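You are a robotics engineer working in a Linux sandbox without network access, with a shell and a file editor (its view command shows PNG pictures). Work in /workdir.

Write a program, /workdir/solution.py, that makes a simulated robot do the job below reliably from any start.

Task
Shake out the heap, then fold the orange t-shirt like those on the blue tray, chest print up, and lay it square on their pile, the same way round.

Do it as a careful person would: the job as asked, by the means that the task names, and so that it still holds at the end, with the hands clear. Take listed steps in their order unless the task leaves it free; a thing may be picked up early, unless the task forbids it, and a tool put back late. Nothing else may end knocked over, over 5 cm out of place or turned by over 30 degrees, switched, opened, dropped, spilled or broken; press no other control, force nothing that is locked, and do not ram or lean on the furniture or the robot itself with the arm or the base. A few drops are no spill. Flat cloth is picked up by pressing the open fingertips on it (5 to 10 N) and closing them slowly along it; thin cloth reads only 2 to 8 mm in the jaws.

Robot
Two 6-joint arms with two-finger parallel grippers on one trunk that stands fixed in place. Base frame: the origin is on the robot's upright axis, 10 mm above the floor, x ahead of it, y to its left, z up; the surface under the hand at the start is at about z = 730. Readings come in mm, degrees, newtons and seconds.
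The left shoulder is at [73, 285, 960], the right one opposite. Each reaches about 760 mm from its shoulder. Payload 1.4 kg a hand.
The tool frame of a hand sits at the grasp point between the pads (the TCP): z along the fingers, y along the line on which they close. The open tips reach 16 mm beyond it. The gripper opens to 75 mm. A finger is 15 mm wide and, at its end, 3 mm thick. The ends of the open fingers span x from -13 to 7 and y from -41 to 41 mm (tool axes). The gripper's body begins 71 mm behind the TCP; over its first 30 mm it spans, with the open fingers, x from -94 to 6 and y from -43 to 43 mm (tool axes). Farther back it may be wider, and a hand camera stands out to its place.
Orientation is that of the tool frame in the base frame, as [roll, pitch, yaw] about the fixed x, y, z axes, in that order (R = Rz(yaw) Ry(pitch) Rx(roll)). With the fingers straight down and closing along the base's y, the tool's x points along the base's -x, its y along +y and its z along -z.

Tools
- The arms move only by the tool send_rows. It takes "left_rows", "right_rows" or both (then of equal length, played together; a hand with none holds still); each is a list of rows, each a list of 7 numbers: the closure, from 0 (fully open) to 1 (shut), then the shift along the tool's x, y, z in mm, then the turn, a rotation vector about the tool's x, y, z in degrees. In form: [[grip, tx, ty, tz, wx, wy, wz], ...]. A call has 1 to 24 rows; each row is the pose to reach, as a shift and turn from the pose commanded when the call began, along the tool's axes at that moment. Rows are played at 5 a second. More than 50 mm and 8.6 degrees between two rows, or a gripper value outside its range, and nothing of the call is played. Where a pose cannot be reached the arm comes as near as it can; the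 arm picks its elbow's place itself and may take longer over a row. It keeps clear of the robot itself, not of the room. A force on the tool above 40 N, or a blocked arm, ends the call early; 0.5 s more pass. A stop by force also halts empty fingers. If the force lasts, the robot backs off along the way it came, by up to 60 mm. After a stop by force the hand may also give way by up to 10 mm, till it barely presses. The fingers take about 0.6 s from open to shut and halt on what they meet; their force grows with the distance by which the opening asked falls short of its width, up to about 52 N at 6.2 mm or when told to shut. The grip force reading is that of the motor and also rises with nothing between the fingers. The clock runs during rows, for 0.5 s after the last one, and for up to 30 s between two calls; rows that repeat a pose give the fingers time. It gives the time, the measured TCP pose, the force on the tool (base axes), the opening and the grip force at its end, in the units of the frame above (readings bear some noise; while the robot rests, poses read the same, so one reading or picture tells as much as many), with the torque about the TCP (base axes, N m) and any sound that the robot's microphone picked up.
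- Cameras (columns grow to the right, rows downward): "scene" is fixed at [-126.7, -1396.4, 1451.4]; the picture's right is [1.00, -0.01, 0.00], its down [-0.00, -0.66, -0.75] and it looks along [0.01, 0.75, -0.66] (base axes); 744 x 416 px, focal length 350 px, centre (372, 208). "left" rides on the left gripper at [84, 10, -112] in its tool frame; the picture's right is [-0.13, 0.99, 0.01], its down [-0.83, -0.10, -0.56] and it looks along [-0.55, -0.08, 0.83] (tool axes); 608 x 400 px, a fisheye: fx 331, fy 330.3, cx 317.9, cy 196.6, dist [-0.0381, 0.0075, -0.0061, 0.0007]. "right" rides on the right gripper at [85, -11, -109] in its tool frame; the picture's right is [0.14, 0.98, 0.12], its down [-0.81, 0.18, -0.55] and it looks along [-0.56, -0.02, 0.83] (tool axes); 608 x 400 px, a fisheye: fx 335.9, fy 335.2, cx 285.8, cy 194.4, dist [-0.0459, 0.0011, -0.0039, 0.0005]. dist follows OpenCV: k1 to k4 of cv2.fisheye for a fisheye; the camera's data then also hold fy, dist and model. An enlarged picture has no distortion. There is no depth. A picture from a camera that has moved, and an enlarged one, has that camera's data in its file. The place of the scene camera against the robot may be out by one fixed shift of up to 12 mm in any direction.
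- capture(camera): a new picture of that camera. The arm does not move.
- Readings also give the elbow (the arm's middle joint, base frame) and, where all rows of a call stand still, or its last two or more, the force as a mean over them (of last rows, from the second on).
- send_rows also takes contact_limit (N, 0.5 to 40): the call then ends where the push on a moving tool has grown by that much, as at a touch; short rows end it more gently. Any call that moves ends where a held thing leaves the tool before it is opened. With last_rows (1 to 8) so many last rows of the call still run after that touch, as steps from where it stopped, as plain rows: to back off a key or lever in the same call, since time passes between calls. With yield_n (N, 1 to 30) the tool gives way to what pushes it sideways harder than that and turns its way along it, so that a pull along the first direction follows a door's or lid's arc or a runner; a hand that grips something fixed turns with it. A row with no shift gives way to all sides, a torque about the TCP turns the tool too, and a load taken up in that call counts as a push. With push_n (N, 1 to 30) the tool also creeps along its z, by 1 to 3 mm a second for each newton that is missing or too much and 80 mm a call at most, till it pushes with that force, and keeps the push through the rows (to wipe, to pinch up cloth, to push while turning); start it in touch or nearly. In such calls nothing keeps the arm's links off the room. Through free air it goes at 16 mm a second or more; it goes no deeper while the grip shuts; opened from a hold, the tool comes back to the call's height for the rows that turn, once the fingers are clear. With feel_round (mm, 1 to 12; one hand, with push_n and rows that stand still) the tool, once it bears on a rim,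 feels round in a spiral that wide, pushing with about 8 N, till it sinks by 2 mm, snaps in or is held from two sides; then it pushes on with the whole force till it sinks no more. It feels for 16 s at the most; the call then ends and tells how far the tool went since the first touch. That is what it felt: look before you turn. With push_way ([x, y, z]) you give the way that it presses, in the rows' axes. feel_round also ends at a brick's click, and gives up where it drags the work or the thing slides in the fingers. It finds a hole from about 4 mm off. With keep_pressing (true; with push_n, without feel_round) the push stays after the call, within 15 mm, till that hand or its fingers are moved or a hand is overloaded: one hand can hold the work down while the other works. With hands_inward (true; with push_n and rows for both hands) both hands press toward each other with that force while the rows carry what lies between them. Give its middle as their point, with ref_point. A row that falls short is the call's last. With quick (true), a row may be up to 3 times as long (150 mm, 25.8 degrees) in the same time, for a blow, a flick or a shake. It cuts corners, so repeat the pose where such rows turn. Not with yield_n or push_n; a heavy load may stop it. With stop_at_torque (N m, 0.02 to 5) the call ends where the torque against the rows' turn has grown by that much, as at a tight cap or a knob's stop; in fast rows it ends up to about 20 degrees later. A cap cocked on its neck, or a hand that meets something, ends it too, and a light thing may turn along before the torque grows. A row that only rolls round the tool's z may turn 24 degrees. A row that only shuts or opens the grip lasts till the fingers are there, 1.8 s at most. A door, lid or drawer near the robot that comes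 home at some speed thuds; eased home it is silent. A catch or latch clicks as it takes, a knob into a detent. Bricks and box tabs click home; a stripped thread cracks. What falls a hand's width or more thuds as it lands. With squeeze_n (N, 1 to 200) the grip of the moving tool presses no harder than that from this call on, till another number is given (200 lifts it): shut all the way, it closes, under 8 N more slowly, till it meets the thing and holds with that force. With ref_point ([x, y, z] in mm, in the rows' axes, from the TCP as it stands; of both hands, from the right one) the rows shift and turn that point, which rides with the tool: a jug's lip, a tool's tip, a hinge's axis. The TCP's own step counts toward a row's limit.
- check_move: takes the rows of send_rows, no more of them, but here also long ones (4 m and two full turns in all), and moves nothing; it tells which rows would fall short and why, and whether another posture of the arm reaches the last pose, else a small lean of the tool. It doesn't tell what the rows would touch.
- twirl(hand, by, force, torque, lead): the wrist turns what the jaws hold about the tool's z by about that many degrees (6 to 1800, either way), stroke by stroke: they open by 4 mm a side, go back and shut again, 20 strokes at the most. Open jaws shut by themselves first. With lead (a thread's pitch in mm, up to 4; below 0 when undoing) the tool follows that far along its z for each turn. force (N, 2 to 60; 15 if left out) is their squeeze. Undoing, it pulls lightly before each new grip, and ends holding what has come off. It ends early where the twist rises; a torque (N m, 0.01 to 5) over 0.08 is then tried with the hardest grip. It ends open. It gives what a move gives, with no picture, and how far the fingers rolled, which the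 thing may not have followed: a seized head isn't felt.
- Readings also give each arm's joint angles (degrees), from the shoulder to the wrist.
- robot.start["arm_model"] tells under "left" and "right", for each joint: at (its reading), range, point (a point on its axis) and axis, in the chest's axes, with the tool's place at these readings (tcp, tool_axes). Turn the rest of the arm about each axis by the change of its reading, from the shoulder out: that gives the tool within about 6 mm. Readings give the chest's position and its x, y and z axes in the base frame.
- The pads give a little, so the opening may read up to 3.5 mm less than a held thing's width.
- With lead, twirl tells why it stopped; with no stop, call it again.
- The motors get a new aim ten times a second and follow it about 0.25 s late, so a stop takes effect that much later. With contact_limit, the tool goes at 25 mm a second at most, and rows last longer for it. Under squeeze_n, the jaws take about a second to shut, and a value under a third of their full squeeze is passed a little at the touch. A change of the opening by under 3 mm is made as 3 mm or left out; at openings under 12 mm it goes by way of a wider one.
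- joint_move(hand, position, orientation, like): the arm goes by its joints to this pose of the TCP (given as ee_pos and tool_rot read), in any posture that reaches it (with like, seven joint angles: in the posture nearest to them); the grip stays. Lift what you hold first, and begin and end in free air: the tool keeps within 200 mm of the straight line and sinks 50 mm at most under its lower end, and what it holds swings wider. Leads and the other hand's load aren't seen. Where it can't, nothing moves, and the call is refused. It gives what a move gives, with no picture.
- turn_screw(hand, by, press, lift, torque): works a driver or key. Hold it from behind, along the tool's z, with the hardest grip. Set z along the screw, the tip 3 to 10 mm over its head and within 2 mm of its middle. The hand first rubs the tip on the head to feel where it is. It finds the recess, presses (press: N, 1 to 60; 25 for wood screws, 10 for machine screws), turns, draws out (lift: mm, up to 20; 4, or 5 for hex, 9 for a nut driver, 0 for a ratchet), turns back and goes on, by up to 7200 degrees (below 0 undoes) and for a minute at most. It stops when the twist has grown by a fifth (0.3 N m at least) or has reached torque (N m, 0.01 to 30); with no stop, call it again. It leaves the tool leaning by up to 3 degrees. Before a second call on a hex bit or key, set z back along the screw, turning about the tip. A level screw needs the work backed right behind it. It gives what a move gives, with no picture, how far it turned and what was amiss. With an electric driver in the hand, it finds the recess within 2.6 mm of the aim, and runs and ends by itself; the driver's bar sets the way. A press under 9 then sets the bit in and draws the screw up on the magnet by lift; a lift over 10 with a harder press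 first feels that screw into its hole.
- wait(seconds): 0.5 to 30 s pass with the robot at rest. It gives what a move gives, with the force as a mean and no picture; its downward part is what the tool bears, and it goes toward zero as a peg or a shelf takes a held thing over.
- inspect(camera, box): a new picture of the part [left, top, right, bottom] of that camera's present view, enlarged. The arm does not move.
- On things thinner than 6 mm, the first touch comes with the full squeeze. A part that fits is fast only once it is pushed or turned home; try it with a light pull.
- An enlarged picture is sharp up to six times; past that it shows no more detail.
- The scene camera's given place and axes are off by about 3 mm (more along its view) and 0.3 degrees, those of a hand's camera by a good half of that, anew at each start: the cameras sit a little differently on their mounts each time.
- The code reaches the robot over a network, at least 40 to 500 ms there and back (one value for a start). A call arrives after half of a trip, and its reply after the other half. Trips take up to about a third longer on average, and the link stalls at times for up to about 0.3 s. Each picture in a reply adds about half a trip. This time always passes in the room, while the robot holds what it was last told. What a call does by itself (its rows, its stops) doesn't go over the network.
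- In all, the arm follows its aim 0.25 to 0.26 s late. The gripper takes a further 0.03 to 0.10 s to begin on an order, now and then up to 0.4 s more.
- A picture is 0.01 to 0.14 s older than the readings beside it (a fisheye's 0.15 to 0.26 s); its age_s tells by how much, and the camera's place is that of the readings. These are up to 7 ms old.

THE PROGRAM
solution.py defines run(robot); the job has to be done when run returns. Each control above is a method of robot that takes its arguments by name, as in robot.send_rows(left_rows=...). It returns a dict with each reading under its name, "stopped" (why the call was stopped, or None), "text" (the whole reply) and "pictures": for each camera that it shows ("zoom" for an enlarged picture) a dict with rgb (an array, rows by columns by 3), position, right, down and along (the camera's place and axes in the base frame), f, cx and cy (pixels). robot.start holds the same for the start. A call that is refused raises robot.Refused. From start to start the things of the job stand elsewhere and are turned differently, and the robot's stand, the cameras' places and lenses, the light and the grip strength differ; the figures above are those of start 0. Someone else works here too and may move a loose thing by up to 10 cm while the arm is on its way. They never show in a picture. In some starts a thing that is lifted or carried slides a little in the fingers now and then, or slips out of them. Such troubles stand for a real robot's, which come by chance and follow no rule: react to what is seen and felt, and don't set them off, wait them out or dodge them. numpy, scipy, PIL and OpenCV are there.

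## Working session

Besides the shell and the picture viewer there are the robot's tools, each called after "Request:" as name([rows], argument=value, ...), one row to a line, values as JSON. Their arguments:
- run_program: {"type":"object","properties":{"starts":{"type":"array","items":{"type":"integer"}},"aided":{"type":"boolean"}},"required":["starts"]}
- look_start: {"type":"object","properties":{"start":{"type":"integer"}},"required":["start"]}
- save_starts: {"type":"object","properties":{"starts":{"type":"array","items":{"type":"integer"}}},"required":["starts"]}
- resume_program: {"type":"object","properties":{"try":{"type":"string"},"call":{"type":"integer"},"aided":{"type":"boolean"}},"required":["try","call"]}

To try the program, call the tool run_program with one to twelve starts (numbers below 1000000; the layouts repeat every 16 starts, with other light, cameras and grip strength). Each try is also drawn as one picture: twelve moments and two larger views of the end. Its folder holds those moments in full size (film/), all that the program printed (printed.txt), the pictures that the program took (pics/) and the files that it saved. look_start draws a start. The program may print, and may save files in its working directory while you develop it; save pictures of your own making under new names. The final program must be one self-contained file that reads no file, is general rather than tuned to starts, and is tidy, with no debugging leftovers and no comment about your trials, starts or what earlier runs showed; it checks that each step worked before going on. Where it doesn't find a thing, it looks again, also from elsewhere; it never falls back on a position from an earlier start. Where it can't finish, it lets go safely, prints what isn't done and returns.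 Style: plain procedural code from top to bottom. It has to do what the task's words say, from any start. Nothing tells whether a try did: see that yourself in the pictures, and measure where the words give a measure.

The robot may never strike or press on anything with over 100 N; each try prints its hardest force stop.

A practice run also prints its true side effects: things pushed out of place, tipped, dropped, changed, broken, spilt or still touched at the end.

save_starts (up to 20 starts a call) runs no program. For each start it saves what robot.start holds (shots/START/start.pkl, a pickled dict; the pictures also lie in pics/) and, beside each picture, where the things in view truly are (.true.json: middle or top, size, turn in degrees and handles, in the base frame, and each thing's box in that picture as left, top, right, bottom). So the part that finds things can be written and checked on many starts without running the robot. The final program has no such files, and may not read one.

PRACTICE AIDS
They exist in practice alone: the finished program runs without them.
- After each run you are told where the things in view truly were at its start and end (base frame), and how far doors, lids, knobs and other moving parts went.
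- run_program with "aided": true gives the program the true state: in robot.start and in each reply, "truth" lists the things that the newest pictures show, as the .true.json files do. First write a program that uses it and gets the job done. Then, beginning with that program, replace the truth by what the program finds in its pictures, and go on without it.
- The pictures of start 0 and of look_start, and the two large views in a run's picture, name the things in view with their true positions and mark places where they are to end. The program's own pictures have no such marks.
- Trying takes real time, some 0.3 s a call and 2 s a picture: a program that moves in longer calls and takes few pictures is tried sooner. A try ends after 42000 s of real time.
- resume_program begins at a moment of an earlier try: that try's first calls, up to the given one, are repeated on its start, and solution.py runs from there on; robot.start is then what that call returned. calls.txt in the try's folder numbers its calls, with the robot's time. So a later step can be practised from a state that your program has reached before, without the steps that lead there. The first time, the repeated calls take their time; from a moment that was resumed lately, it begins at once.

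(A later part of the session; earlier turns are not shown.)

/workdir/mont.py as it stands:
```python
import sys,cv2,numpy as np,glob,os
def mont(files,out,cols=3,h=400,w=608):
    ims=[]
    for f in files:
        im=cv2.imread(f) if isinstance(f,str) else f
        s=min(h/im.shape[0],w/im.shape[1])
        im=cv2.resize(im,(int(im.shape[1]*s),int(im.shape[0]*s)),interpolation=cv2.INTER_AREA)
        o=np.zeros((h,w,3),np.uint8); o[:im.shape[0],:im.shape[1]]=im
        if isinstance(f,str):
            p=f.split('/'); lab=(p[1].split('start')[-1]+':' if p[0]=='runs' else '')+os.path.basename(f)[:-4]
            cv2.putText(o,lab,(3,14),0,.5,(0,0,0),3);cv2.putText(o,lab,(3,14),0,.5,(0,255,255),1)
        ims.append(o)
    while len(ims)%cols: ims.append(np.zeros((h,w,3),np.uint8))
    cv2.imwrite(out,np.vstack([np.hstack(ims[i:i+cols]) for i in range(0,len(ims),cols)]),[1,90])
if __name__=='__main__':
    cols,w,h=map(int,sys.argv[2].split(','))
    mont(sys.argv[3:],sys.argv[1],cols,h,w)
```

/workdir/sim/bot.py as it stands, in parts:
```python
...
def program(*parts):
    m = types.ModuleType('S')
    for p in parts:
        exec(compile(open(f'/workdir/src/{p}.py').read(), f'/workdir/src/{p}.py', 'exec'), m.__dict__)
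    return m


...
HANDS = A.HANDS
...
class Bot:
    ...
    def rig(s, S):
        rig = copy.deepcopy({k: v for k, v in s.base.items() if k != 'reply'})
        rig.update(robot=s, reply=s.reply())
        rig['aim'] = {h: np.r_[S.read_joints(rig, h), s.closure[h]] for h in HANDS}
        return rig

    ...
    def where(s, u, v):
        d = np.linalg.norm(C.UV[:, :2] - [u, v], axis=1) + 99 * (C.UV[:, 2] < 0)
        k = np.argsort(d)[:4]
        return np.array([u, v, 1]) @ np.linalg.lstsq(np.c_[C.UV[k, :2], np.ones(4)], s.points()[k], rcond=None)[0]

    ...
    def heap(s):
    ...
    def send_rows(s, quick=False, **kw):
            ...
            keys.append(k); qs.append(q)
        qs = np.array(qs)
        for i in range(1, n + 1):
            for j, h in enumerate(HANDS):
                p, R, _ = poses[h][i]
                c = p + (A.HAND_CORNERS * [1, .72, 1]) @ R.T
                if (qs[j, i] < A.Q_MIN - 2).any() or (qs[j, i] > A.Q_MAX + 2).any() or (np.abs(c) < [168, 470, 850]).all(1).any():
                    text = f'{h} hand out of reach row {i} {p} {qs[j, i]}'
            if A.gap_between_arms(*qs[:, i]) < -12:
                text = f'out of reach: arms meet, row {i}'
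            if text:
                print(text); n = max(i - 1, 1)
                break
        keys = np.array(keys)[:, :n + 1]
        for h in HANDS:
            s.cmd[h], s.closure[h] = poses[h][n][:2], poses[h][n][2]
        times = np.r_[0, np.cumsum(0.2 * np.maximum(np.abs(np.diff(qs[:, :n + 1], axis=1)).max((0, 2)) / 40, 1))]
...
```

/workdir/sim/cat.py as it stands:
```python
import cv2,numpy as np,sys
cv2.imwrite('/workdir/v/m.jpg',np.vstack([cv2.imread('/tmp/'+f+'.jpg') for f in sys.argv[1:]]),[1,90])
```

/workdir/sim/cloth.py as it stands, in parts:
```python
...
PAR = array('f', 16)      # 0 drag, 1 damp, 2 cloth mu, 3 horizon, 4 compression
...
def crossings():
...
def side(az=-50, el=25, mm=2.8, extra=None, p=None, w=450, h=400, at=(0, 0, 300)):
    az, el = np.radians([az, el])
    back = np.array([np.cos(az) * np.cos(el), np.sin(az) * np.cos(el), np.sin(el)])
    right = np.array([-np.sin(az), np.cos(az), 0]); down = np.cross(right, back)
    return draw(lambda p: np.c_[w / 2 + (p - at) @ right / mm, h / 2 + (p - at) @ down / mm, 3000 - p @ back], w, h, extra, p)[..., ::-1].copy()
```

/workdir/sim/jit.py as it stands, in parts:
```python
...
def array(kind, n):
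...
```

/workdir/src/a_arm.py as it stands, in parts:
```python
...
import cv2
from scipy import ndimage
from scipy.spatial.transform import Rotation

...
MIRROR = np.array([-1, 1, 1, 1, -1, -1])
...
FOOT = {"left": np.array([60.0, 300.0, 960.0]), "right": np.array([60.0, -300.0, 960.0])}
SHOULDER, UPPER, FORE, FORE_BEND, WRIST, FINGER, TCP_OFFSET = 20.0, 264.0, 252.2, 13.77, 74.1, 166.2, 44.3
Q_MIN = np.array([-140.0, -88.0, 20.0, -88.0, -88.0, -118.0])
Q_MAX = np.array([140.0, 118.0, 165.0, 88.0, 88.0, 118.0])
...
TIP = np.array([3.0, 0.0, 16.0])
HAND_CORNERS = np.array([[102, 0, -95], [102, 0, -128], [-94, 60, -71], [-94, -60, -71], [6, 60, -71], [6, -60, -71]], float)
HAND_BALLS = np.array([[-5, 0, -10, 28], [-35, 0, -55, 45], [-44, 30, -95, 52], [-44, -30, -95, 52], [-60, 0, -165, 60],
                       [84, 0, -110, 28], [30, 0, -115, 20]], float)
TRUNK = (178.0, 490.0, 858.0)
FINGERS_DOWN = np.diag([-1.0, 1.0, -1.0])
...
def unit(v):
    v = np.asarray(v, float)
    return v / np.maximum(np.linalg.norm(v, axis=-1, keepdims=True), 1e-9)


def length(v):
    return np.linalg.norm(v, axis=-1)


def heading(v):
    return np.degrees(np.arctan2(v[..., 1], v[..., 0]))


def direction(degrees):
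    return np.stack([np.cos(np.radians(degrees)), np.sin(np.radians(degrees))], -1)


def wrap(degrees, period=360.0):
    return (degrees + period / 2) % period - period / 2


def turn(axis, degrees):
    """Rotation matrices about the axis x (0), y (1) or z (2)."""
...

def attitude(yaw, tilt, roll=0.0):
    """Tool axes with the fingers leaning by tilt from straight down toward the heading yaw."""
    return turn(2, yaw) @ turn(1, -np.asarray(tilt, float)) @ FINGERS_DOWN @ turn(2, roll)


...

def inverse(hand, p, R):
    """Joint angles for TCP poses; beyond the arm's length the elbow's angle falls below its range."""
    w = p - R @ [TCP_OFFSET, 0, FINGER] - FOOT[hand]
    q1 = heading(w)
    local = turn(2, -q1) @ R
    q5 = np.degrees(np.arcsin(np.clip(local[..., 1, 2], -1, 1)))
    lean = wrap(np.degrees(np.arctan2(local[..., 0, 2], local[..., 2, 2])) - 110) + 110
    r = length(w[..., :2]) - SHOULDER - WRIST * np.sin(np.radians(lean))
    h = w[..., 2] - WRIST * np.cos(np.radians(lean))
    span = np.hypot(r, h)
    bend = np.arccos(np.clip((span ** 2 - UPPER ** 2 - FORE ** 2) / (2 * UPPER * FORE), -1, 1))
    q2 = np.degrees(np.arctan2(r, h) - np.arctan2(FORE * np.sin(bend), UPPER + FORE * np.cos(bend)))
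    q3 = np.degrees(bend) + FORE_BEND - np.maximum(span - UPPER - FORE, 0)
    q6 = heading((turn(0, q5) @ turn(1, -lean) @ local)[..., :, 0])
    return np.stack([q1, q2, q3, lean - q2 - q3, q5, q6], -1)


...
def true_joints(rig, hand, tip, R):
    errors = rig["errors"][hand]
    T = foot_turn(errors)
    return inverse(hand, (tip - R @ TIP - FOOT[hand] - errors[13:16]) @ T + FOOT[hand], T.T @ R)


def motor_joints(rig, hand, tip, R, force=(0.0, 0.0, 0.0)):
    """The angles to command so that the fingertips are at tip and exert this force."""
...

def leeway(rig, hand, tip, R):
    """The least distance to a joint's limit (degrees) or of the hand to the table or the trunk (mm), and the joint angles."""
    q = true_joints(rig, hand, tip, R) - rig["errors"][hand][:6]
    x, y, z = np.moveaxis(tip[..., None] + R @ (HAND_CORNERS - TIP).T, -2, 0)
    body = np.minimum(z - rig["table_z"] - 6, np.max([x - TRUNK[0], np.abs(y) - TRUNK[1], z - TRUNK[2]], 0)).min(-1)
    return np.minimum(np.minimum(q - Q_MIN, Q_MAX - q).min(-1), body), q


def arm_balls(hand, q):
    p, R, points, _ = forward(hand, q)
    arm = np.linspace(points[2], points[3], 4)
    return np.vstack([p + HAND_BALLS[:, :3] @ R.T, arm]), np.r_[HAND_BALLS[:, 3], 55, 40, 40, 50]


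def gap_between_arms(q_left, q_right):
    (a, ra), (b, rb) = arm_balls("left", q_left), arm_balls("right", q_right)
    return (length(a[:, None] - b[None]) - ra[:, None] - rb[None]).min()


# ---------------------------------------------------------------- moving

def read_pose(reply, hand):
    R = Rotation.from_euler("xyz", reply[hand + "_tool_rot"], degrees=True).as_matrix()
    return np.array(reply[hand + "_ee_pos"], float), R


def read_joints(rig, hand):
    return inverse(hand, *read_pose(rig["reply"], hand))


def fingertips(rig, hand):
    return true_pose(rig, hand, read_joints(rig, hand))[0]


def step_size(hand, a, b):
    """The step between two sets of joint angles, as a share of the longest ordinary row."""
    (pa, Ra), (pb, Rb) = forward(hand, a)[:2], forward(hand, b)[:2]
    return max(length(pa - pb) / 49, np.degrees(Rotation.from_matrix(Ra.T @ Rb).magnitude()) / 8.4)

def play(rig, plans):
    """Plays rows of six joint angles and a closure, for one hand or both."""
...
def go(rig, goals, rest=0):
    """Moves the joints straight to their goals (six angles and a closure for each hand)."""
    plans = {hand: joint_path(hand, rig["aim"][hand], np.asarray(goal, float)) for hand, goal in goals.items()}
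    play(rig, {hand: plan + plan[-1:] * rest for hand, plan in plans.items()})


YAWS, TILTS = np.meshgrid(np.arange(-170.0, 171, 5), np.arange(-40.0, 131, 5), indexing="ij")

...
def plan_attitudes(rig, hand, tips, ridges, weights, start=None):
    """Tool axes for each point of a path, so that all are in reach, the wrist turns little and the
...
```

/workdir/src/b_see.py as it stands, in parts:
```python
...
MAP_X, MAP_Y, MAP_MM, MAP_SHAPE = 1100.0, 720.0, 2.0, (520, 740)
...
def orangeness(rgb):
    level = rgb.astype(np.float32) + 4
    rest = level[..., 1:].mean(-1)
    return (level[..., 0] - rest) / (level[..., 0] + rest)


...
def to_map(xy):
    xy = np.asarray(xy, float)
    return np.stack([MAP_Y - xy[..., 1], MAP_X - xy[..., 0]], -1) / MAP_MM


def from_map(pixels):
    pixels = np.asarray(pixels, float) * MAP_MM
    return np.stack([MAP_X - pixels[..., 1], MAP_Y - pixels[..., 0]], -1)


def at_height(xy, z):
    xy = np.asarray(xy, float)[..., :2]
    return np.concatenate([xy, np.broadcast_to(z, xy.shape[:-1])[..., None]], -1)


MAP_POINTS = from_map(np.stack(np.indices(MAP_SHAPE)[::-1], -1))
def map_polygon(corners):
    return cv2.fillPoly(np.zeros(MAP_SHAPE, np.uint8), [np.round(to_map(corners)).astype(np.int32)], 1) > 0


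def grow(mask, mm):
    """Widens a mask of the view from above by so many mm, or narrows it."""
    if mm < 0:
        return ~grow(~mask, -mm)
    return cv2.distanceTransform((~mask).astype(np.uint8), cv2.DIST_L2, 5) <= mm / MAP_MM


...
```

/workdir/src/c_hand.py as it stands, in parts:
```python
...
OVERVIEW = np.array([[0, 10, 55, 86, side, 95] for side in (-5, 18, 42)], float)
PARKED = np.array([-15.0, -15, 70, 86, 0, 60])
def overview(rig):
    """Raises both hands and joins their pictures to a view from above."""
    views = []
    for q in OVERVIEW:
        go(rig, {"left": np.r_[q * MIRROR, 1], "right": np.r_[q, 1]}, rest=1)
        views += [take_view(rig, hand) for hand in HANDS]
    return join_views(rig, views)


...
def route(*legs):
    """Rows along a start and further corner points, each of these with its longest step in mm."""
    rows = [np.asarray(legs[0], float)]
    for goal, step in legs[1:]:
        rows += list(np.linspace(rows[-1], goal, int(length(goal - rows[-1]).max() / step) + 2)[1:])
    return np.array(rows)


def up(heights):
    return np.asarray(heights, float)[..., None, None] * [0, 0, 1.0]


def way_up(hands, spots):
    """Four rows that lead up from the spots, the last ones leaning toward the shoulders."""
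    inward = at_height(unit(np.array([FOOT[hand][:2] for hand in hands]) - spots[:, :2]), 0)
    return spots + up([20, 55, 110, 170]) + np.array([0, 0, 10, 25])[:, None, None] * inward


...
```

```bash
cd /workdir; mkdir -p old/v1; cp -r src old/v1/; python3 - <<'E'
import re
s=open('src/a_arm.py').read()
def cut(s,a,b,new):
    i=s.index(a); j=s.index(b,i) if b else len(s)
    return s[:i]+new+s[j:]
s=s.replace("from scipy import ndimage\n","from scipy import linalg, ndimage\n")
s=cut(s,"def attitude(","def inverse(",'''def attitude(yaw, tilt, side=0.0):
    """Tool axes for pinching a ridge that runs toward yaw; the fingers lean along it by tilt and to its left by side."""
    return turn(2, yaw) @ turn(1, -np.asarray(tilt, float)) @ turn(0, side) @ FINGERS_DOWN


def forward(hand, q):
    """TCP position, tool axes, and a point on and the direction of each joint axis."""
    A = turn(2, q[..., 0])
    upper, fore, B = (A @ turn(1, q[..., 1:last].sum(-1) - bend) for last, bend in ((2, 0), (3, FORE_BEND), (4, 0)))
    R = B @ turn(0, -q[..., 4]) @ turn(2, q[..., 5])
    none = np.zeros(A.shape[:-1])
    links = np.stack([none, SHOULDER * A[..., 0], UPPER * upper[..., 2], FORE * fore[..., 2], WRIST * B[..., 2], none], -2)
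    points = FOOT[hand] + np.cumsum(links, -2)
    axes = np.stack([A[..., 2], A[..., 1], A[..., 1], A[..., 1], -B[..., 0], R[..., 2]], -2)
    return points[..., 5, :] + R @ [TCP_OFFSET, 0, FINGER], R, points, axes


''')
s=cut(s,"def leeway(","# ---------------------------------------------------------------- moving",'''def arm_balls(hand, q):
    p, R, points, _ = forward(hand, q)
    arm = np.linspace(points[..., 2, :], points[..., 3, :], 4, axis=-2)
    return np.concatenate([p[..., None, :] + HAND_BALLS[:, :3] @ np.swapaxes(R, -1, -2), arm], -2)


def gaps_between_arms(q_left, q_right):
    radii = np.r_[HAND_BALLS[:, 3], 55, 40, 40, 50]
    gaps = length(arm_balls("left", q_left)[..., None, :] - arm_balls("right", q_right)[..., None, :, :]) - radii
    return gaps.min(-1) - radii


def margins(rig, hands, tips, angles):
    """The distances to the joints' limits (degrees), and to the end of the reach, the table, the trunk and the other arm (mm)."""
    found, joints = [], []
    for i, hand in enumerate(hands):
        tip, R = tips[..., i, :], attitude(*np.moveaxis(angles[..., i, :], -1, 0))
        joints.append(true_joints(rig, hand, tip, R))
        bend = joints[-1][..., 2:3] - FORE_BEND
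        slack = UPPER + FORE - np.sqrt(UPPER ** 2 + FORE ** 2 + 2 * UPPER * FORE * np.cos(np.radians(bend)))
        q = joints[-1] - rig["errors"][hand][:6]
        x, y, z = np.moveaxis(tip[..., None] + R @ (HAND_CORNERS - TIP).T, -2, 0)
        found += [np.where(bend > 0, slack, bend) - 2, np.delete(q - Q_MIN, 2, -1), Q_MAX - q, z - rig["table_z"] - 5,
                  np.max([x - TRUNK[0], np.abs(y) - TRUNK[1], z - TRUNK[2]], 0)]
    if len(hands) == 2:
        found.append(gaps_between_arms(*joints) / 2)
    return np.concatenate(found, -1)


''')
s=cut(s,"YAWS, TILTS =",None,'''def plan_attitudes(rig, hands, path, wish, firmness):
    """Yaw, tilt and side along a path that keep all margins, change smoothly and stay near the wish; and their cost."""
    count = 3 * len(hands)
    steps = np.kron(np.diff(np.eye(len(path)), axis=0), np.eye(count))
    smooth, pull = 0.03 * steps.T @ steps, firmness.ravel() ** 2
    nudges = np.eye(count + 1, count, -1).reshape(count + 1, 1, -1, 3) * 0.3
    angles = wish.copy()
    for stride in np.geomspace(25, 1, 22):
        lacks = 2 * np.logaddexp(0, (6 - margins(rig, hands, path, angles + nudges)) / 2)
        J = np.moveaxis(lacks[1:] - lacks[0], 0, 1) / 0.3
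        slope = pull * (angles - wish).ravel() + smooth @ angles.ravel() + (J @ lacks[0][..., None]).ravel()
        curvature = np.diag(pull + 0.003) + smooth + linalg.block_diag(*(J @ np.swapaxes(J, 1, 2)))
        step = np.linalg.solve(curvature, -slope).reshape(angles.shape)
        angles += step / np.maximum(length(step) / stride, 1)[..., None]
    return angles, pull @ (angles - wish).ravel() ** 2 + angles.ravel() @ smooth @ angles.ravel() + (lacks[0] ** 2).sum()
''')
open('src/a_arm.py','w').write(s)

s=open('src/c_hand.py').read()
s=cut(s,"def way_up(",None,'''def on_table(rig, depth, along, height=0.0):
    """Points so far from the table's near edge, along it to the left, and above the cloth on it."""
    points = np.stack(np.broadcast_arrays(rig["room"][0] + np.asarray(depth), along, rig["table_z"] + 3 + np.asarray(height)), -1)
    return points @ turn(2, rig["table_yaw"]).T


def table_coordinates(rig, points):
    return points[..., :2] @ turn(2, rig["table_yaw"])[:2, :2] - [rig["room"][0], 0]


def way_up(hands, spots):
    """Four rows that lead up from the spots, the last ones toward the middle of the arm's reach."""
    outward = spots[:, :2] - [FOOT[hand][:2] for hand in hands]
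    inward = at_height(unit(outward) * np.clip((450 - length(outward)) / 200, -1, 1)[:, None], 0)
    return spots + up([20, 55, 110, 170]) + np.array([0, 0, 10, 30])[:, None, None] * inward


def plan_carry(rig, hands, path, ridges, leans=0.0, held=None, grip_firmness=0.3, firmness=0.06):
    """Attitudes along a path [row, hand, xyz] from the pinch to the release, with the ways there and away.
    The ridges of cloth should run toward the given headings, and the fingers lean by leans (degrees toward x and y)."""
    ends = np.pad(np.arange(len(path)), 4, mode="edge")
    ridges, leans = np.broadcast_to(ridges, path.shape[:2])[ends], np.broadcast_to(leans, path.shape[:2] + (2,))[ends]
    path = np.vstack([way_up(hands, path[0])[::-1] if held is None else path[[0] * 4], path, way_up(hands, path[-1])])
    weights = np.ones(path.shape) * [firmness, 0.04, 0.03]
    weights[3:5] = [grip_firmness, 0.08, 3.0] if held is None else 1.0
    outward = heading(path[4] - [FOOT[hand] for hand in hands]) if held is None else held[:, 0]
    offsets = wrap(ridges[0] - outward, 180)
    choices = [[a] if held is not None or abs(a) < 50 else [a, a - 180 * np.sign(a)] for a in offsets]
    plans = []
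    for choice in itertools.product(*choices):
        yaws = ridges - ridges[0] + outward + choice
        wish = np.stack([yaws, (leans * direction(yaws)).sum(-1), (leans * direction(yaws + 90)).sum(-1)], -1)
        wish[:5, :, 2] = 0
        if held is not None:
            wish[:5] = held
        plans.append(plan_attitudes(rig, hands, path, wish, weights))
    angles, cost = min(plans, key=lambda plan: plan[1])
    return {"hands": hands, "path": path, "angles": angles, "cost": cost, "room": margins(rig, hands, path, angles).min(-1)}


def follow(rig, plan, rows, closures=1.0, shifts=0.0, forces=0.0):
    """Plays these rows of a plan."""
    path, axes = plan["path"][rows] + shifts, attitude(*np.moveaxis(plan["angles"][rows], -1, 0))
    closures, forces = np.broadcast_to(closures, len(path)), np.broadcast_to(forces, path.shape)
    play(rig, {hand: [np.r_[motor_joints(rig, hand, path[k, i], axes[k, i], forces[k, i]), closures[k]] for k in range(len(path))]
               for i, hand in enumerate(plan["hands"])})


def travel(rig, goals):
    """Takes both arms to their goals through free air, by way of the parked postures where they would meet."""
    parked = {"left": np.r_[PARKED * MIRROR, 1], "right": np.r_[PARKED, 1]}
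    goals = {**parked, **goals}
    ways = [[goals], [{**goals, "left": parked["left"]}, goals], [{**goals, "right": parked["right"]}, goals],
            [{**rig["aim"], "left": parked["left"]}, parked, goals], [{**rig["aim"], "right": parked["right"]}, parked, goals]]
    gaps = [min(gaps_between_arms(*(np.linspace(a[hand], b[hand], 12)[1:-1] for hand in HANDS)).min()
                for a, b in zip([rig["aim"]] + way, way)) for way in ways]
    for stop in ways[np.argmax(np.minimum(gaps, 20))]:
        go(rig, stop)


def pinch(rig, plan, opening=50.0, force=7.0, rows=5):
    """Presses the open fingertips on the cloth and closes them along it."""
    closure = 1 - opening / 75
    travel(rig, {hand: np.r_[motor_joints(rig, hand, plan["path"][0, i], attitude(*plan["angles"][0, i])), closure]
                 for i, hand in enumerate(plan["hands"])})
    pushes = force * np.r_[0, 0, 0, 0, 0.5, 1, 1 + 0.05 * (-1.0) ** np.arange(rows), 0.9, 0.7]
    closures = np.r_[np.full(5, closure), np.linspace(closure, 0.82, rows), 1, 1, 1]
    follow(rig, plan, [1, 2, 3] + [4] * (rows + 5), closures, forces=up(-pushes))


def let_go(rig, plan, opening=36.0):
    follow(rig, plan, [-5, -5, -5, -4, -3, -2, -1], 1 - opening / 75, up([1, 2, 4, 0, 0, 0, 0]))
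''')
s=s.replace('''    views = []
    for q in OVERVIEW:
''','''    views = []
    travel(rig, {"left": np.r_[OVERVIEW[0] * MIRROR, 1], "right": np.r_[OVERVIEW[0], 1]})
    for q in OVERVIEW:
''')
open('src/c_hand.py','w').write(s)
s=open('src/a_arm.py').read()
open('src/a_arm.py','w').write("import itertools\n\n"+s)
s=open('sim/bot.py').read()
s=s.replace("A.gap_between_arms(*qs[:, i])","A.gaps_between_arms(*qs[:, i]).min()")
open('sim/bot.py','w').write(s)
E
sed -n 1,75p sim/cloth.py
```

```text
import os, numpy as np, cv2
from scipy.spatial import Delaunay
from jit import array, kernel, inline
env = lambda k, d: float(os.environ.get(k, d))
STEP, DT, SUB, THICK = env('STEP', 20), env('DT', 0.0005), int(env('SUB', 4)), env('THICK', 3.5)
MARG, REC, EXC, VM, HOR = env('MARG', 1.2), env('REC', .3), env('EXC', .1), env('VM', 1), env('HOR', 1)
FRAME = DT * SUB


def make_mesh():
    half = np.array([[68, 0], [84, 26], [186, 72], [350, 193], [263, 302], [213, 285], [200, 480], [200, 665]], float)
    def line(p, closed_end=False):
        return np.vstack([np.linspace(a, b, max(1, round(np.linalg.norm(b - a) / STEP)) + 1)[:-1] for a, b in zip(p, p[1:])])
    side = np.vstack([line(half), half[-1:]])
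    iscuff = np.array([abs(np.linalg.norm(p - half[3]) + np.linalg.norm(p - half[4]) - np.linalg.norm(half[3] - half[4])) < 1e-6 and min(np.linalg.norm(p - half[3]), np.linalg.norm(p - half[4])) > 1 for p in side])
    hem = line(np.array([half[-1], half[-1] * [-1, 1]]))[1:]
    pts, tris, panel, seam = [], [], [], {}
    for sign, depth in ((1, 75), (-1, 14)):
        t = np.linspace(0, np.pi, 200)
        c = np.c_[-68 * np.cos(t), depth * np.sin(t) ** 1.2]
        s = np.r_[0, np.cumsum(np.linalg.norm(np.diff(c, axis=0), axis=1))]
        q = np.linspace(0, s[-1], round(s[-1] / STEP) + 1)[1:-1]
        rim = np.vstack([side, hem, side[::-1] * [-1, 1], np.c_[np.interp(q, s, c[:, 0]), np.interp(q, s, c[:, 1])]])
        sewn = np.r_[~iscuff, np.zeros(len(hem), bool), ~iscuff[::-1], np.zeros(len(q), bool)]
        inside = lambda P: np.array([cv2.pointPolygonTest(rim.astype(np.float32), tuple(map(float, p)), True) for p in P])
        g = np.array([[(i + j % 2 / 2 + (sign < 0) * .5) * STEP, (j + (sign < 0) / 3) * STEP * .866] for i in range(-25, 25) for j in range(50)])
        p = np.vstack([rim, g[inside(g) > .5 * STEP]])
        for it in range(8):
            T = Delaunay(p).simplices
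            T = T[inside(p[T].mean(1)) > 1]
            if it < 7:
                acc, cnt = np.zeros_like(p), np.zeros(len(p))
                for k in range(3):
                    np.add.at(acc, T[:, k], p[T].mean(1)); np.add.at(cnt, T[:, k], 1)
                p[len(rim):] = (acc / cnt[:, None])[len(rim):]
        a, b = p[T[:, 1]] - p[T[:, 0]], p[T[:, 2]] - p[T[:, 0]]
        flip = (a[:, 0] * b[:, 1] - a[:, 1] * b[:, 0]) * sign > 0
        T[flip] = T[flip, ::-1]
        ids = []
        for i, x in enumerate(p):
            key = tuple(np.round(x, 2))
            shared = i < len(rim) and sewn[i]
            if shared and key in seam:
                ids.append(seam[key]); continue
            ids.append(len(pts)); pts.append([*x, 0 if shared else sign])
            if shared:
                seam[key] = ids[-1]
        tris.append(np.array(ids)[T]); panel += [sign] * len(T)
    return np.array(pts), np.vstack(tris), np.array(panel)


UV, TRI, PANEL = make_mesh()          # u to the right seen from the front, v down, side
FLAT = np.c_[UV[:, 0], -UV[:, 1], UV[:, 2] * THICK / 2]
ed = {}
for t, (a, b, c) in enumerate(TRI):
    for i, j, k in ((a, b, c), (b, c, a), (c, a, b)):
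        ed.setdefault((min(i, j), max(i, j)), []).append((t, k))
used, col = [set() for _ in UV], {}
for e in ed:
    col[e] = min(set(range(30)) - used[e[0]] - used[e[1]]); used[e[0]].add(col[e]); used[e[1]].add(col[e])
EDGE = np.array(sorted(ed, key=lambda e: (col[e], e)))
HINGE = np.array([[*e, ed[e][0][1], ed[e][1][1]] for e in map(tuple, EDGE) if len(ed[e]) == 2 and PANEL[ed[e][0][0]] == PANEL[ed[e][1][0]]])
NV, NT, NE, NH = len(UV), len(TRI), len(EDGE), len(HINGE)
area = lambda a, b, c: np.linalg.norm(np.cross(FLAT[b] - FLAT[a], FLAT[c] - FLAT[a]), axis=1) / 2
VAREA = area(*TRI.T).sum() / NV
MASS = 0.24 / NV
P, P0, V, ACC, PLANE, NRM = (array('v', NV) for _ in range(6))
REST, INV, PLD, PMU = array('v', FLAT), array('f', np.ones(NV)), array('f', NV), array('f', NV)
EA, EB, EL = array('i', EDGE[:, 0]), array('i', EDGE[:, 1]), array('f', np.linalg.norm(FLAT[EDGE[:, 0]] - FLAT[EDGE[:, 1]], axis=1))
TA, TB, TC = (array('i', TRI[:, k]) for k in range(3))
HI, HK = array('i', HINGE), array('f', NH)
MV = array('v', UV * [1, 1, 100]); MT = array('v', np.c_[UV[TRI, :2].mean(1), PANEL * 100]); ME = array('v', np.c_[UV[EDGE, :2].mean(1), np.sign(UV[EDGE, 2].sum(1)) * 100])
PAR = array('f', 16)      # 0 drag, 1 damp, 2 cloth mu, 3 horizon, 4 compression
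MEANV, CNT = array('v', 2), array('i', 16)   # 0 vt, 1 ee, 2 contacts, 3 gripped, 4 boxes
LO, HIGH = array('v', NE), array('v', NE)
```

```bash
cd /workdir; cat > src/d_find.py <<'E'


# ---------------------------------------------------------------- recognising the shirt

# Half of the flat shirt's outline in mm, across from its middle and down from the collar's tips.
HALF_OUTLINE = np.array([[0, 14], [68, 0], [84, 24], [186, 72], [350, 193], [263, 302], [213, 288], [205, 420], [200, 665], [0, 665]], float)
NECK, COLLAR, SHOULDER_SEAM, SLEEVE, CUFF, UNDERARM, CHEST_SIDE, WAIST_SIDE, HEM = range(9)
EDGE_WEIGHTS = np.array([0.7, 1, 1, 1, 1.6, 3, 1.3, 0.5, 0.3])


def outline_samples(corners):
    """Points every 10 mm along an outline, their outward normals, and the edges that they lie on."""
    steps = np.diff(corners, axis=0)
    counts = np.maximum(length(steps) // 10, 1).astype(int)
    edges = np.repeat(np.arange(len(steps)), counts)
    shares = np.concatenate([(np.arange(count) + 0.5) / count for count in counts])
    return corners[edges] + shares[:, None] * steps[edges], unit(steps[edges, ::-1] * [1, -1]), edges


SAMPLES, NORMALS, EDGES = outline_samples(HALF_OUTLINE)


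def lookup(image, xy):
    pixels = np.clip(np.round(to_map(xy)).astype(int), 0, np.array(MAP_SHAPE[::-1]) - 1)
    return image[pixels[..., 1], pixels[..., 0]]


def distance_field(mask):
    """For each place its distance outside the mask in mm, and the direction away from the mask."""
    outside, inside = (cv2.distanceTransform(m.astype(np.uint8), cv2.DIST_L2, 0) for m in (~mask, mask))
    distance = cv2.GaussianBlur(outside - inside + mask - 0.5, (0, 0), 1.5) * MAP_MM
    return np.dstack([distance, unit(-np.dstack(np.gradient(distance)))])


def placed(pose, points):
    """Where points of the flat shirt lie. A pose is the collar's place, the heading to the hem, and the side (1 or -1)."""
    pose, points = np.asarray(pose)[..., None, :], np.atleast_2d(points)
    return pose[..., :2] + points[..., 1:] * direction(pose[..., 2]) + points[..., :1] * direction(pose[..., 2] + 90 * pose[..., 3])


def unplaced(pose, xy):
    return (xy - pose[:2]) @ direction(pose[2] + np.array([90 * pose[3], 0])).T


def matches(field, poses, points, normals, tolerance):
    """How well each point of an outline lies on the silhouette (0 to 1), where it is, and the field there."""
    xy = placed(poses, points)
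    there = lookup(field, xy)
    agreement = ((placed(poses, points + normals) - xy) * there[..., 1:]).sum(-1)
    return np.exp(-0.5 * (there[..., 0] / tolerance) ** 2) * np.clip((agreement - 0.55) / 0.3, 0, 1), xy, there


def refine(field, poses, points, normals, weights, tolerances, inertia=0.3):
    """Shifts and turns the poses till the outline lies on the silhouette."""
    poses = np.array(poses, float)
    for tolerance in tolerances:
        match, xy, there = matches(field, poses, points, normals, tolerance)
        pivot = np.average(xy, -2, weights)
        arms = (xy - pivot[..., None, :]) / 150
        J = np.stack([there[..., 1], there[..., 2], arms[..., 0] * there[..., 2] - arms[..., 1] * there[..., 1]], -2)
        weighted = J * (match * weights)[..., None, :]
        step = -np.linalg.solve(weighted @ np.swapaxes(J, -1, -2) + inertia * np.eye(3), weighted @ there[..., :1])[..., 0]
        angle, lever = np.degrees(step[..., 2] / 150), poses[..., :2] - pivot
        poses[..., :2] = pivot + step[..., :2] + length(lever)[..., None] * direction(heading(lever) + angle)
        poses[..., 2] += angle
    return poses


def find_side(rig, sight):
    """The pose of the side of the shirt whose sleeve shows best in the silhouette, and how well each of its edges shows."""
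    field = sight["field"] = distance_field(sight["shirt"])
    top = grow(map_polygon(rig["table"]), -6)
    field[~top, 1:] = 0
    rim = from_map(max(cv2.findContours(sight["shirt"].astype(np.uint8), cv2.RETR_EXTERNAL, cv2.CHAIN_APPROX_NONE)[0], key=len)[::6, 0])
    turns = np.array([[0, 0, angle, side] for angle in range(0, 360, 8) for side in (1, -1)], float)
    poses = np.vstack([(turns + np.pad(rim[:, None] - placed(turns, HALF_OUTLINE[anchor])[:, 0], [(0, 0), (0, 0), (0, 2)])).reshape(-1, 4)
                       for anchor in (CUFF, CHEST_SIDE)])
    weights = EDGE_WEIGHTS[EDGES]
    poses = poses[np.argsort(-matches(field, poses, SAMPLES[::2], NORMALS[::2], 14)[0] @ weights[::2])[:300]]
    poses = refine(field, poses, SAMPLES, NORMALS, weights, (20, 15, 12, 10, 8, 8))
    match, xy, there = matches(field, poses, SAMPLES, NORMALS, 9)
    match = np.where(lookup(top, xy), match, 0.7 * (there[..., 0] < lookup(distance_field(top), xy)[..., 0] + 10))
    best = np.argmax((match - 0.5 * (there[..., 0] > 25) * (match < 0.5) * (EDGES < WAIST_SIDE)) @ weights)
    return poses[best], ndimage.mean(match[best], EDGES, range(len(EDGE_WEIGHTS)))


def find_print(sight, mask):
    """The pixels of the dark blue print on orange cloth."""
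    tint = cv2.GaussianBlur(orangeness(sight["rgb"]), (0, 0), 0.7)
    return grow(mask, -10) & (tint < 0.62 * np.median(tint[mask]))


def tip_spot(mask, way, inset=28.0):
    """A spot just inside the mask's farthest point in a direction, and the heading in which that tip points."""
    points = MAP_POINTS[mask]
    tip = points[np.argmax(points @ way)]
    out = unit(tip - points[length(points - tip) < 80].mean(0))
    return tip - inset * out, heading(out)


def lobe_spot(rig, mask):
    """The like for the most pointed part of the mask within the right hand's reach."""
    points = MAP_POINTS[mask]
    bulk = ndimage.gaussian_filter(mask * 1.0, 20)[mask] + np.maximum(length(points - FOOT["right"][:2]) - 600, 0) / 50
    tip = points[np.argmin(bulk + ~lookup(grow(map_polygon(rig["table"]), -20), points))]
    out = unit(tip - points[length(points - tip) < 80].mean(0))
    return tip - 25 * out, heading(out)
E
cat > src/e_unfold.py <<'E'


# ---------------------------------------------------------------- shaking out

def left_end(rig):
    """How far to the left the shirt may lie."""
    return min(table_coordinates(rig, rig["tray"])[:, 1].min() - 25, 120)


def shake_with_one_hand(rig, spot, ridge):
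    """Lifts the shirt clear of the table by one spot, shakes it and lays it down lengthwise."""
    spot = at_height(spot, rig["table_z"] + 3)[None]
    top = 1570 - rig["table_z"]
    first, last = np.array([[90.0, -490]]), np.array([[290, left_end(rig) - 25]])
    over = [on_table(rig, *(first + share * (last - first)).T, height)
            for share, height in ((0, 660), (0, top), (0.2, top - 130), (0.55, top - 330), (0.65, 250), (1, 25))]
    aside = over[1] + [-70, 0, -20]
    path = route(spot, (spot + up(60), 70), (at_height(0.6 * spot + 0.4 * over[0], spot[:, 2] + 400), 130), (over[0], 110), (over[1], 50),
                 *[(aside, 99), (over[1], 99)] * 2, (over[2], 65), (over[3], 100), (over[4], 130), (over[5], 110))
    plan = plan_carry(rig, ["right"], path, ridge, grip_firmness=0.06, firmness=0.01)
    pinch(rig, plan)
    follow(rig, plan, slice(5, -4))
    let_go(rig, plan)


def abreast(rig, depth, height, span, shift=0.0):
    """Places for the left and the right hand, side by side over the free part of the table."""
    return on_table(rig, depth, left_end(rig) - max(335, span / 2 + 15) + shift + np.array([span, -span]) / 2, height)


def swing(start, goal, shares):
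    """Rows for two hands that turn the line between them rather than shorten it."""
    shares = np.asarray(shares)[:, None]
    a, b = start[0] - start[1], goal[0] - goal[1]
    spans = length(a[:2]) + shares * (length(b[:2]) - length(a[:2]))
    lines = np.c_[direction(heading(a) + shares[:, 0] * wrap(heading(b) - heading(a))) * spans, a[2] + shares * (b[2] - a[2])]
    middles = start.mean(0) + shares * (goal.mean(0) - start.mean(0))
    return np.stack([middles + lines / 2, middles - lines / 2], 1)


def lift_and_stretch(rig, spots, ridges, raised=0.0, expected=600.0):
    """Lifts the shirt by two spots and parts the hands till it is taut; returns the plan and the hands' distance."""
    spots = at_height(spots, rig["table_z"] + 3)
    span = min(length(spots[0] - spots[1]), 720)
    path = swing(spots, abreast(rig, 90, 0, span), [0, 0, 0.1, 0.25, 0.45, 0.65, 0.85, 1])
    path = path + np.array([0, 0.1, 0.27, 0.45, 0.63, 0.8, 0.92, 1])[:, None, None] * at_height(np.zeros((2, 2)), 580 + raised)
    lines = np.unwrap(heading(path[:, 0] - path[:, 1]), period=360)[:, None]
    plan = plan_carry(rig, HANDS, path, lines + wrap(ridges - lines[0], 180) * np.linspace(1, 0, len(path))[:, None], grip_firmness=0.1)
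    pinch(rig, plan)
    follow(rig, plan, slice(5, -4))
    while span < 900:
        span = max(span + 80, min(expected + 40, span + 140))
        plan = plan_carry(rig, HANDS, np.array([abreast(rig, 90, 580 + raised, span - less) for less in (80, 40, 0)]), lines[-1], held=plan["angles"][-5])
        follow(rig, plan, [5, 6])
        reached = length((fingertips(rig, "left") - fingertips(rig, "right"))[:2])
        if span - reached > 30:
            break
    return plan, reached - 12


def shake_and_lay(rig, plan, span, raised=0.0, shift=0.0):
    """Shakes the hanging shirt and lays it down, moving away from the robot. A raised hand then folds its corner back."""
    depth = LAY_DEPTH
    while length(abreast(rig, depth, 0, span, shift) - [FOOT[hand] for hand in HANDS]).max() > LAY_REACH:
        depth -= 5
    near = 215 - abreast(rig, 0, 0, span)[:, 0].min()
    way = [(90, 580), (190, 510), (80, 590), (190, 510), (80, 590), (40, 600), (near + 10, 600), (near, 590), (near, 560)]
    way += list(route((near, 500), (np.array([depth - 90, 110]), 90), (np.array([depth, 28]), 50)))
    path = [abreast(rig, x, height + raised, span, shift) for x, height in way]
    if np.any(raised):
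        path += [abreast(rig, depth - back * raised, 28 + rise * raised, span, shift) for back, rise in ((0.6, 0.7), (1.3, 0.3), (FOLD_BACK, -0.1))]
    plan = plan_carry(rig, HANDS, np.array(path), rig["table_yaw"] + 90, held=plan["angles"][-5])
    follow(rig, plan, slice(4, -4))
    let_go(rig, plan)


def shake_by_ends(rig, sight):
    """Shakes the shirt out by the two ends that it lies with."""
    way = direction(rig["table_yaw"] + 72)
    spots, ridges = zip(*(tip_spot(sight["shirt"] & grow(map_polygon(rig["table"]), -5), sign * way) for sign in (1, -1)))
    shake_and_lay(rig, *lift_and_stretch(rig, np.array(spots), np.array(ridges)))


def shake_by_side(rig, shoulder, corner):
    """Shakes the shirt out by a shoulder and the hem corner below it, and lays it on its other face with that side folded in."""
    order = 1 if shoulder[1] > corner[1] else -1
    spots, raised = np.array([shoulder, corner])[::order], np.array([0, 45.0])[::order]
    shake_and_lay(rig, *lift_and_stretch(rig, spots, heading(corner - shoulder), raised, 570), raised, -25 * order)


LAY_DEPTH, LAY_REACH, FOLD_BACK = 480, 765, 1.6
E
cat > sim/u1.py <<'E'
import time,sys
from bot import *
from mont import mont
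S=program('a_arm','b_see','c_hand','d_find','e_unfold')
np.set_printoptions(precision=0,suppress=True,linewidth=200)
pc=S.plan_carry
def spy(*a,**k):
    t=time.time();p=pc(*a,**k);print('plan',len(p['path']),round(p['cost']),p['room'].min().round(),p['room'].argmin(),p['angles'][4].ravel(),p['angles'][-5].ravel(),np.abs(np.diff(p['angles'],axis=0)).max().round(),round(time.time()-t,2));return p
S.plan_carry=spy
ims=[]
for seed in map(int,sys.argv[2:]):
    b=Bot(seed);b.heap();rig=b.rig(S)
    def look():
        s=S.overview(rig);ims.append(s['rgb'][130:470,240:690,::-1].copy());print(C.crossings(),round(b.active));C.PAR[6]=9;return s
    s=look();S.shake_with_one_hand(rig,*S.lobe_spot(rig,s['shirt']))
    s=look();S.shake_with_one_hand(rig,*S.tip_spot(s['shirt'],S.direction(rig['table_yaw']-108)))
    s=look();S.shake_by_ends(rig,s)
    s=look();t=time.time();pose,shows=S.find_side(rig,s);print(pose,shows*100,time.time()-t)
    cv2.polylines(ims[-1],[(S.to_map(S.placed(pose,S.HALF_OUTLINE))-[240,130]).astype(np.int32)],False,(0,255,0))
mont(ims,sys.argv[1],4,272,360)
E
cd sim; export OMP_NUM_THREADS=1; (time python3 u1.py /tmp/a.jpg 0 1 > /tmp/a.log) 2>&1 | grep real & python3 u1.py /tmp/b.jpg 2 3 > /tmp/b.log; wait; cat /tmp/a.log /tmp/b.log; python3 cat.py a b
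```

```text
real	0m12.392s
0 0
plan 36 101632 -104.0 17 [-98.  -2.   0.] [-73.  -3.  23.] 16.0 0.04
0 11
plan 36 36506 -63.0 16 [74. -4. -0.] [ 92.   0. -39.] 50.0 0.03
ERR AssertionError(array([[   1.,    0.,    0.,    0.,    0.,    0.,    0.],
       [   1.,    5.,   -4.,  -66.,    9.,    4.,    4.],
       [   1.,   23.,  -13., -179.,   18.,    7.,    8.],
       [   1.,   41.,  -21., -291.,   27.,   12.,   11.],
       [   1.,   59.,  -29., -402.,   35.,   18.,   1 ['u1.py:16', 'e_unfold.py:22', 'c_hand.py:95', 'a_arm.py:205', 'bot.py:157']
0 0
plan 36 145478 -230.0 13 [90. -1. -0.] [111.   1. -42.] 61.0 0.04
ERR AssertionError(array([[   1.,    0.,    0.,    0.,    0.,    0.,    0.],
       [   1.,    3.,    0.,  -69.,   10.,    1.,    2.],
       [   1.,   38.,   17., -179.,   18.,    4.,    6.],
       [   1.,   72.,   33., -287.,   27.,    8.,    9.],
       [   1.,  106.,   48., -396.,   37.,   14.,   1 ['u1.py:15', 'e_unfold.py:22', 'c_hand.py:95', 'a_arm.py:205', 'bot.py:157']
```

View /workdir/v/m.jpg

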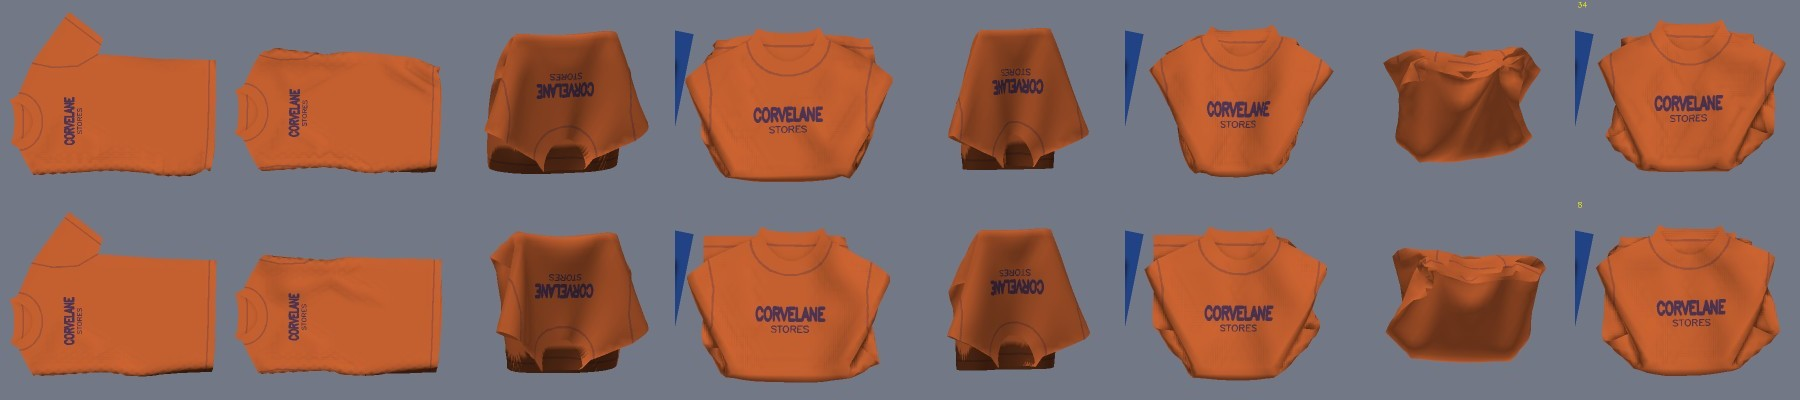

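```bash
cd /workdir; cat > ed.py <<'E'
def sub(f,*pairs):
    f='/workdir/'+(f if '/' in f else f'src/{f}.py');s=open(f).read()
    for a,b in zip(pairs[::2],pairs[1::2]):
        assert s.count(a)>=1,(f,a)
        s=s.replace(a,b)
    open(f,'w').write(s)
def cut(f,a,b,new):
    f='/workdir/'+(f if '/' in f else f'src/{f}.py');s=open(f).read()
    i=s.index(a);j=s.index(b,i+1) if b else len(s)
    open(f,'w').write(s[:i]+new+s[j:])
E
python3 - <<'E'
from ed import *
sub('a_arm','''    angles = wish.copy()
''','''    angles, outward = wish.copy(), path - [FOOT[hand] for hand in hands]
    leans = np.arange(0.0, 140, 5)
    wrists = np.stack([-outward[..., 2], length(outward[..., :2])], -1)[..., None, :] - (WRIST + FINGER) * direction(leans)
    needed = leans[np.argmin(np.maximum(length(wrists), 510), -1)][..., None]
    angles[..., 1:] = np.where(needed > 0, needed * direction(heading(outward) - wish[..., 0]), wish[..., 1:])
''')
sub('e_unfold','def shake_with_one_hand(rig, spot, ridge):','def shake_with_one_hand(rig, spot):','''    plan = plan_carry(rig, ["right"], path, ridge, grip_firmness=0.06, firmness=0.01)''','''    ridges = heading(path - FOOT["right"]) - np.interp(path[..., 2], [1000, 1500], [0, 80])
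    plan = plan_carry(rig, ["right"], path, ridges, grip_firmness=0.06)''')
sub('d_find','''    return tip - 25 * out, heading(out)''','''    return tip - 25 * out''')
sub('sim/u1.py',"*S.lobe_spot(","S.lobe_spot(","*S.tip_spot(s['shirt'],S.direction(rig['table_yaw']-108))","S.tip_spot(s['shirt'],S.direction(rig['table_yaw']-108))[0]")
E
cd sim; export OMP_NUM_THREADS=1; rm /tmp/?.jpg; (time python3 u1.py /tmp/a.jpg 0 1 > /tmp/a.log) 2>&1 | grep real & python3 u1.py /tmp/b.jpg 2 3 > /tmp/b.log; wait; cat /tmp/a.log; tail -n 12 /tmp/b.log; python3 cat.py a b
```

```text
real	0m59.181s
0 0
plan 36 323 8.0 11 [-40.   5.   0.] [18. 25. 28.] 15.0 0.02
0 11
plan 36 336 6.0 11 [-18.   1.   0.] [18. 25. 28.] 15.0 0.02
6 21
plan 16 128 9.0 11 [70.  0. -0. 81. -1. -0.] [ 72.   2. -66.  87.  -7. -59.] 12.0 0.17
plan 11 86 8.0 3 [ 72.   2. -66.  86.  -6. -60.] [ 78.   2. -70.  82.  -2. -65.] 11.0 0.04
plan 11 89 6.0 3 [ 78.   2. -70.  82.  -2. -65.] [ 83.   1. -70.  80.   2. -71.] 10.0 0.04
plan 28 180 8.0 13 [ 83.   1. -70.  80.   2. -71.] [ 89.  -4. -36.  89.  -3. -39.] 9.0 0.07
8 34
[ 534. -355.   40.    1.] [53. 91. 96. 94. 72.  0. 23.  2.  0.] 0.31677818298339844
0 0
plan 36 319 8.0 18 [-35.   2.   0.] [22. 23. 28.] 15.0 0.02
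0 11
plan 36 334 8.0 18 [-17.   2.   0.] [22. 23. 28.] 15.0 0.02
32 21
plan 16 132 8.0 11 [67.  1. -0. 90. -1. -0.] [ 73.   5. -67.  89.  -6. -60.] 12.0 0.18
plan 11 95 6.0 3 [ 73.   5. -67.  88.  -5. -61.] [ 79.   5. -72.  85.  -1. -67.] 11.0 0.03
plan 11 87 8.0 3 [ 79.   5. -72.  85.  -1. -67.] [ 83.   4. -74.  85.   2. -72.] 10.0 0.03
plan 11 90 9.0 10 [ 83.   4. -74.  85.   2. -73.] [ 85.   4. -76.  86.   3. -78.] 9.0 0.03
plan 28 189 8.0 13 [ 85.   4. -75.  86.   3. -78.] [ 93.  -2. -26.  91.  -2. -45.] 9.0 0.06
33 36
[ 447. -376.   42.    1.] [97. 90. 98. 94. 93. 95. 73. 44.  0.] 0.354229211807251
18 33
[ 861. -470.  106.    1.] [ 8. 29. 93. 91. 54.  0.  0. 75. 41.] 0.400510311126709
0 0
plan 37 360 8.0 19 [14.  4.  0.] [20. 26. 28.] 17.0 0.02
0 11
plan 36 347 8.0 18 [-9.  1.  0.] [20. 26. 28.] 16.0 0.02
44 22
plan 16 130 9.0 10 [82.  1. -0. 82. -1. -0.] [ 73.   4. -68.  89.  -6. -59.] 12.0 0.16
plan 11 84 9.0 3 [ 74.   4. -68.  89.  -6. -60.] [ 79.   4. -71.  86.  -3. -64.] 11.0 0.03
plan 28 172 7.0 4 [ 79.   4. -71.  86.  -3. -64.] [ 87.  -2. -47.  92.  -3. -34.] 7.0 0.06
68 33
[ 762. -390.  147.   -1.] [42. 81. 91. 83. 92.  4.  5.  0.  0.] 0.3016841411590576
```

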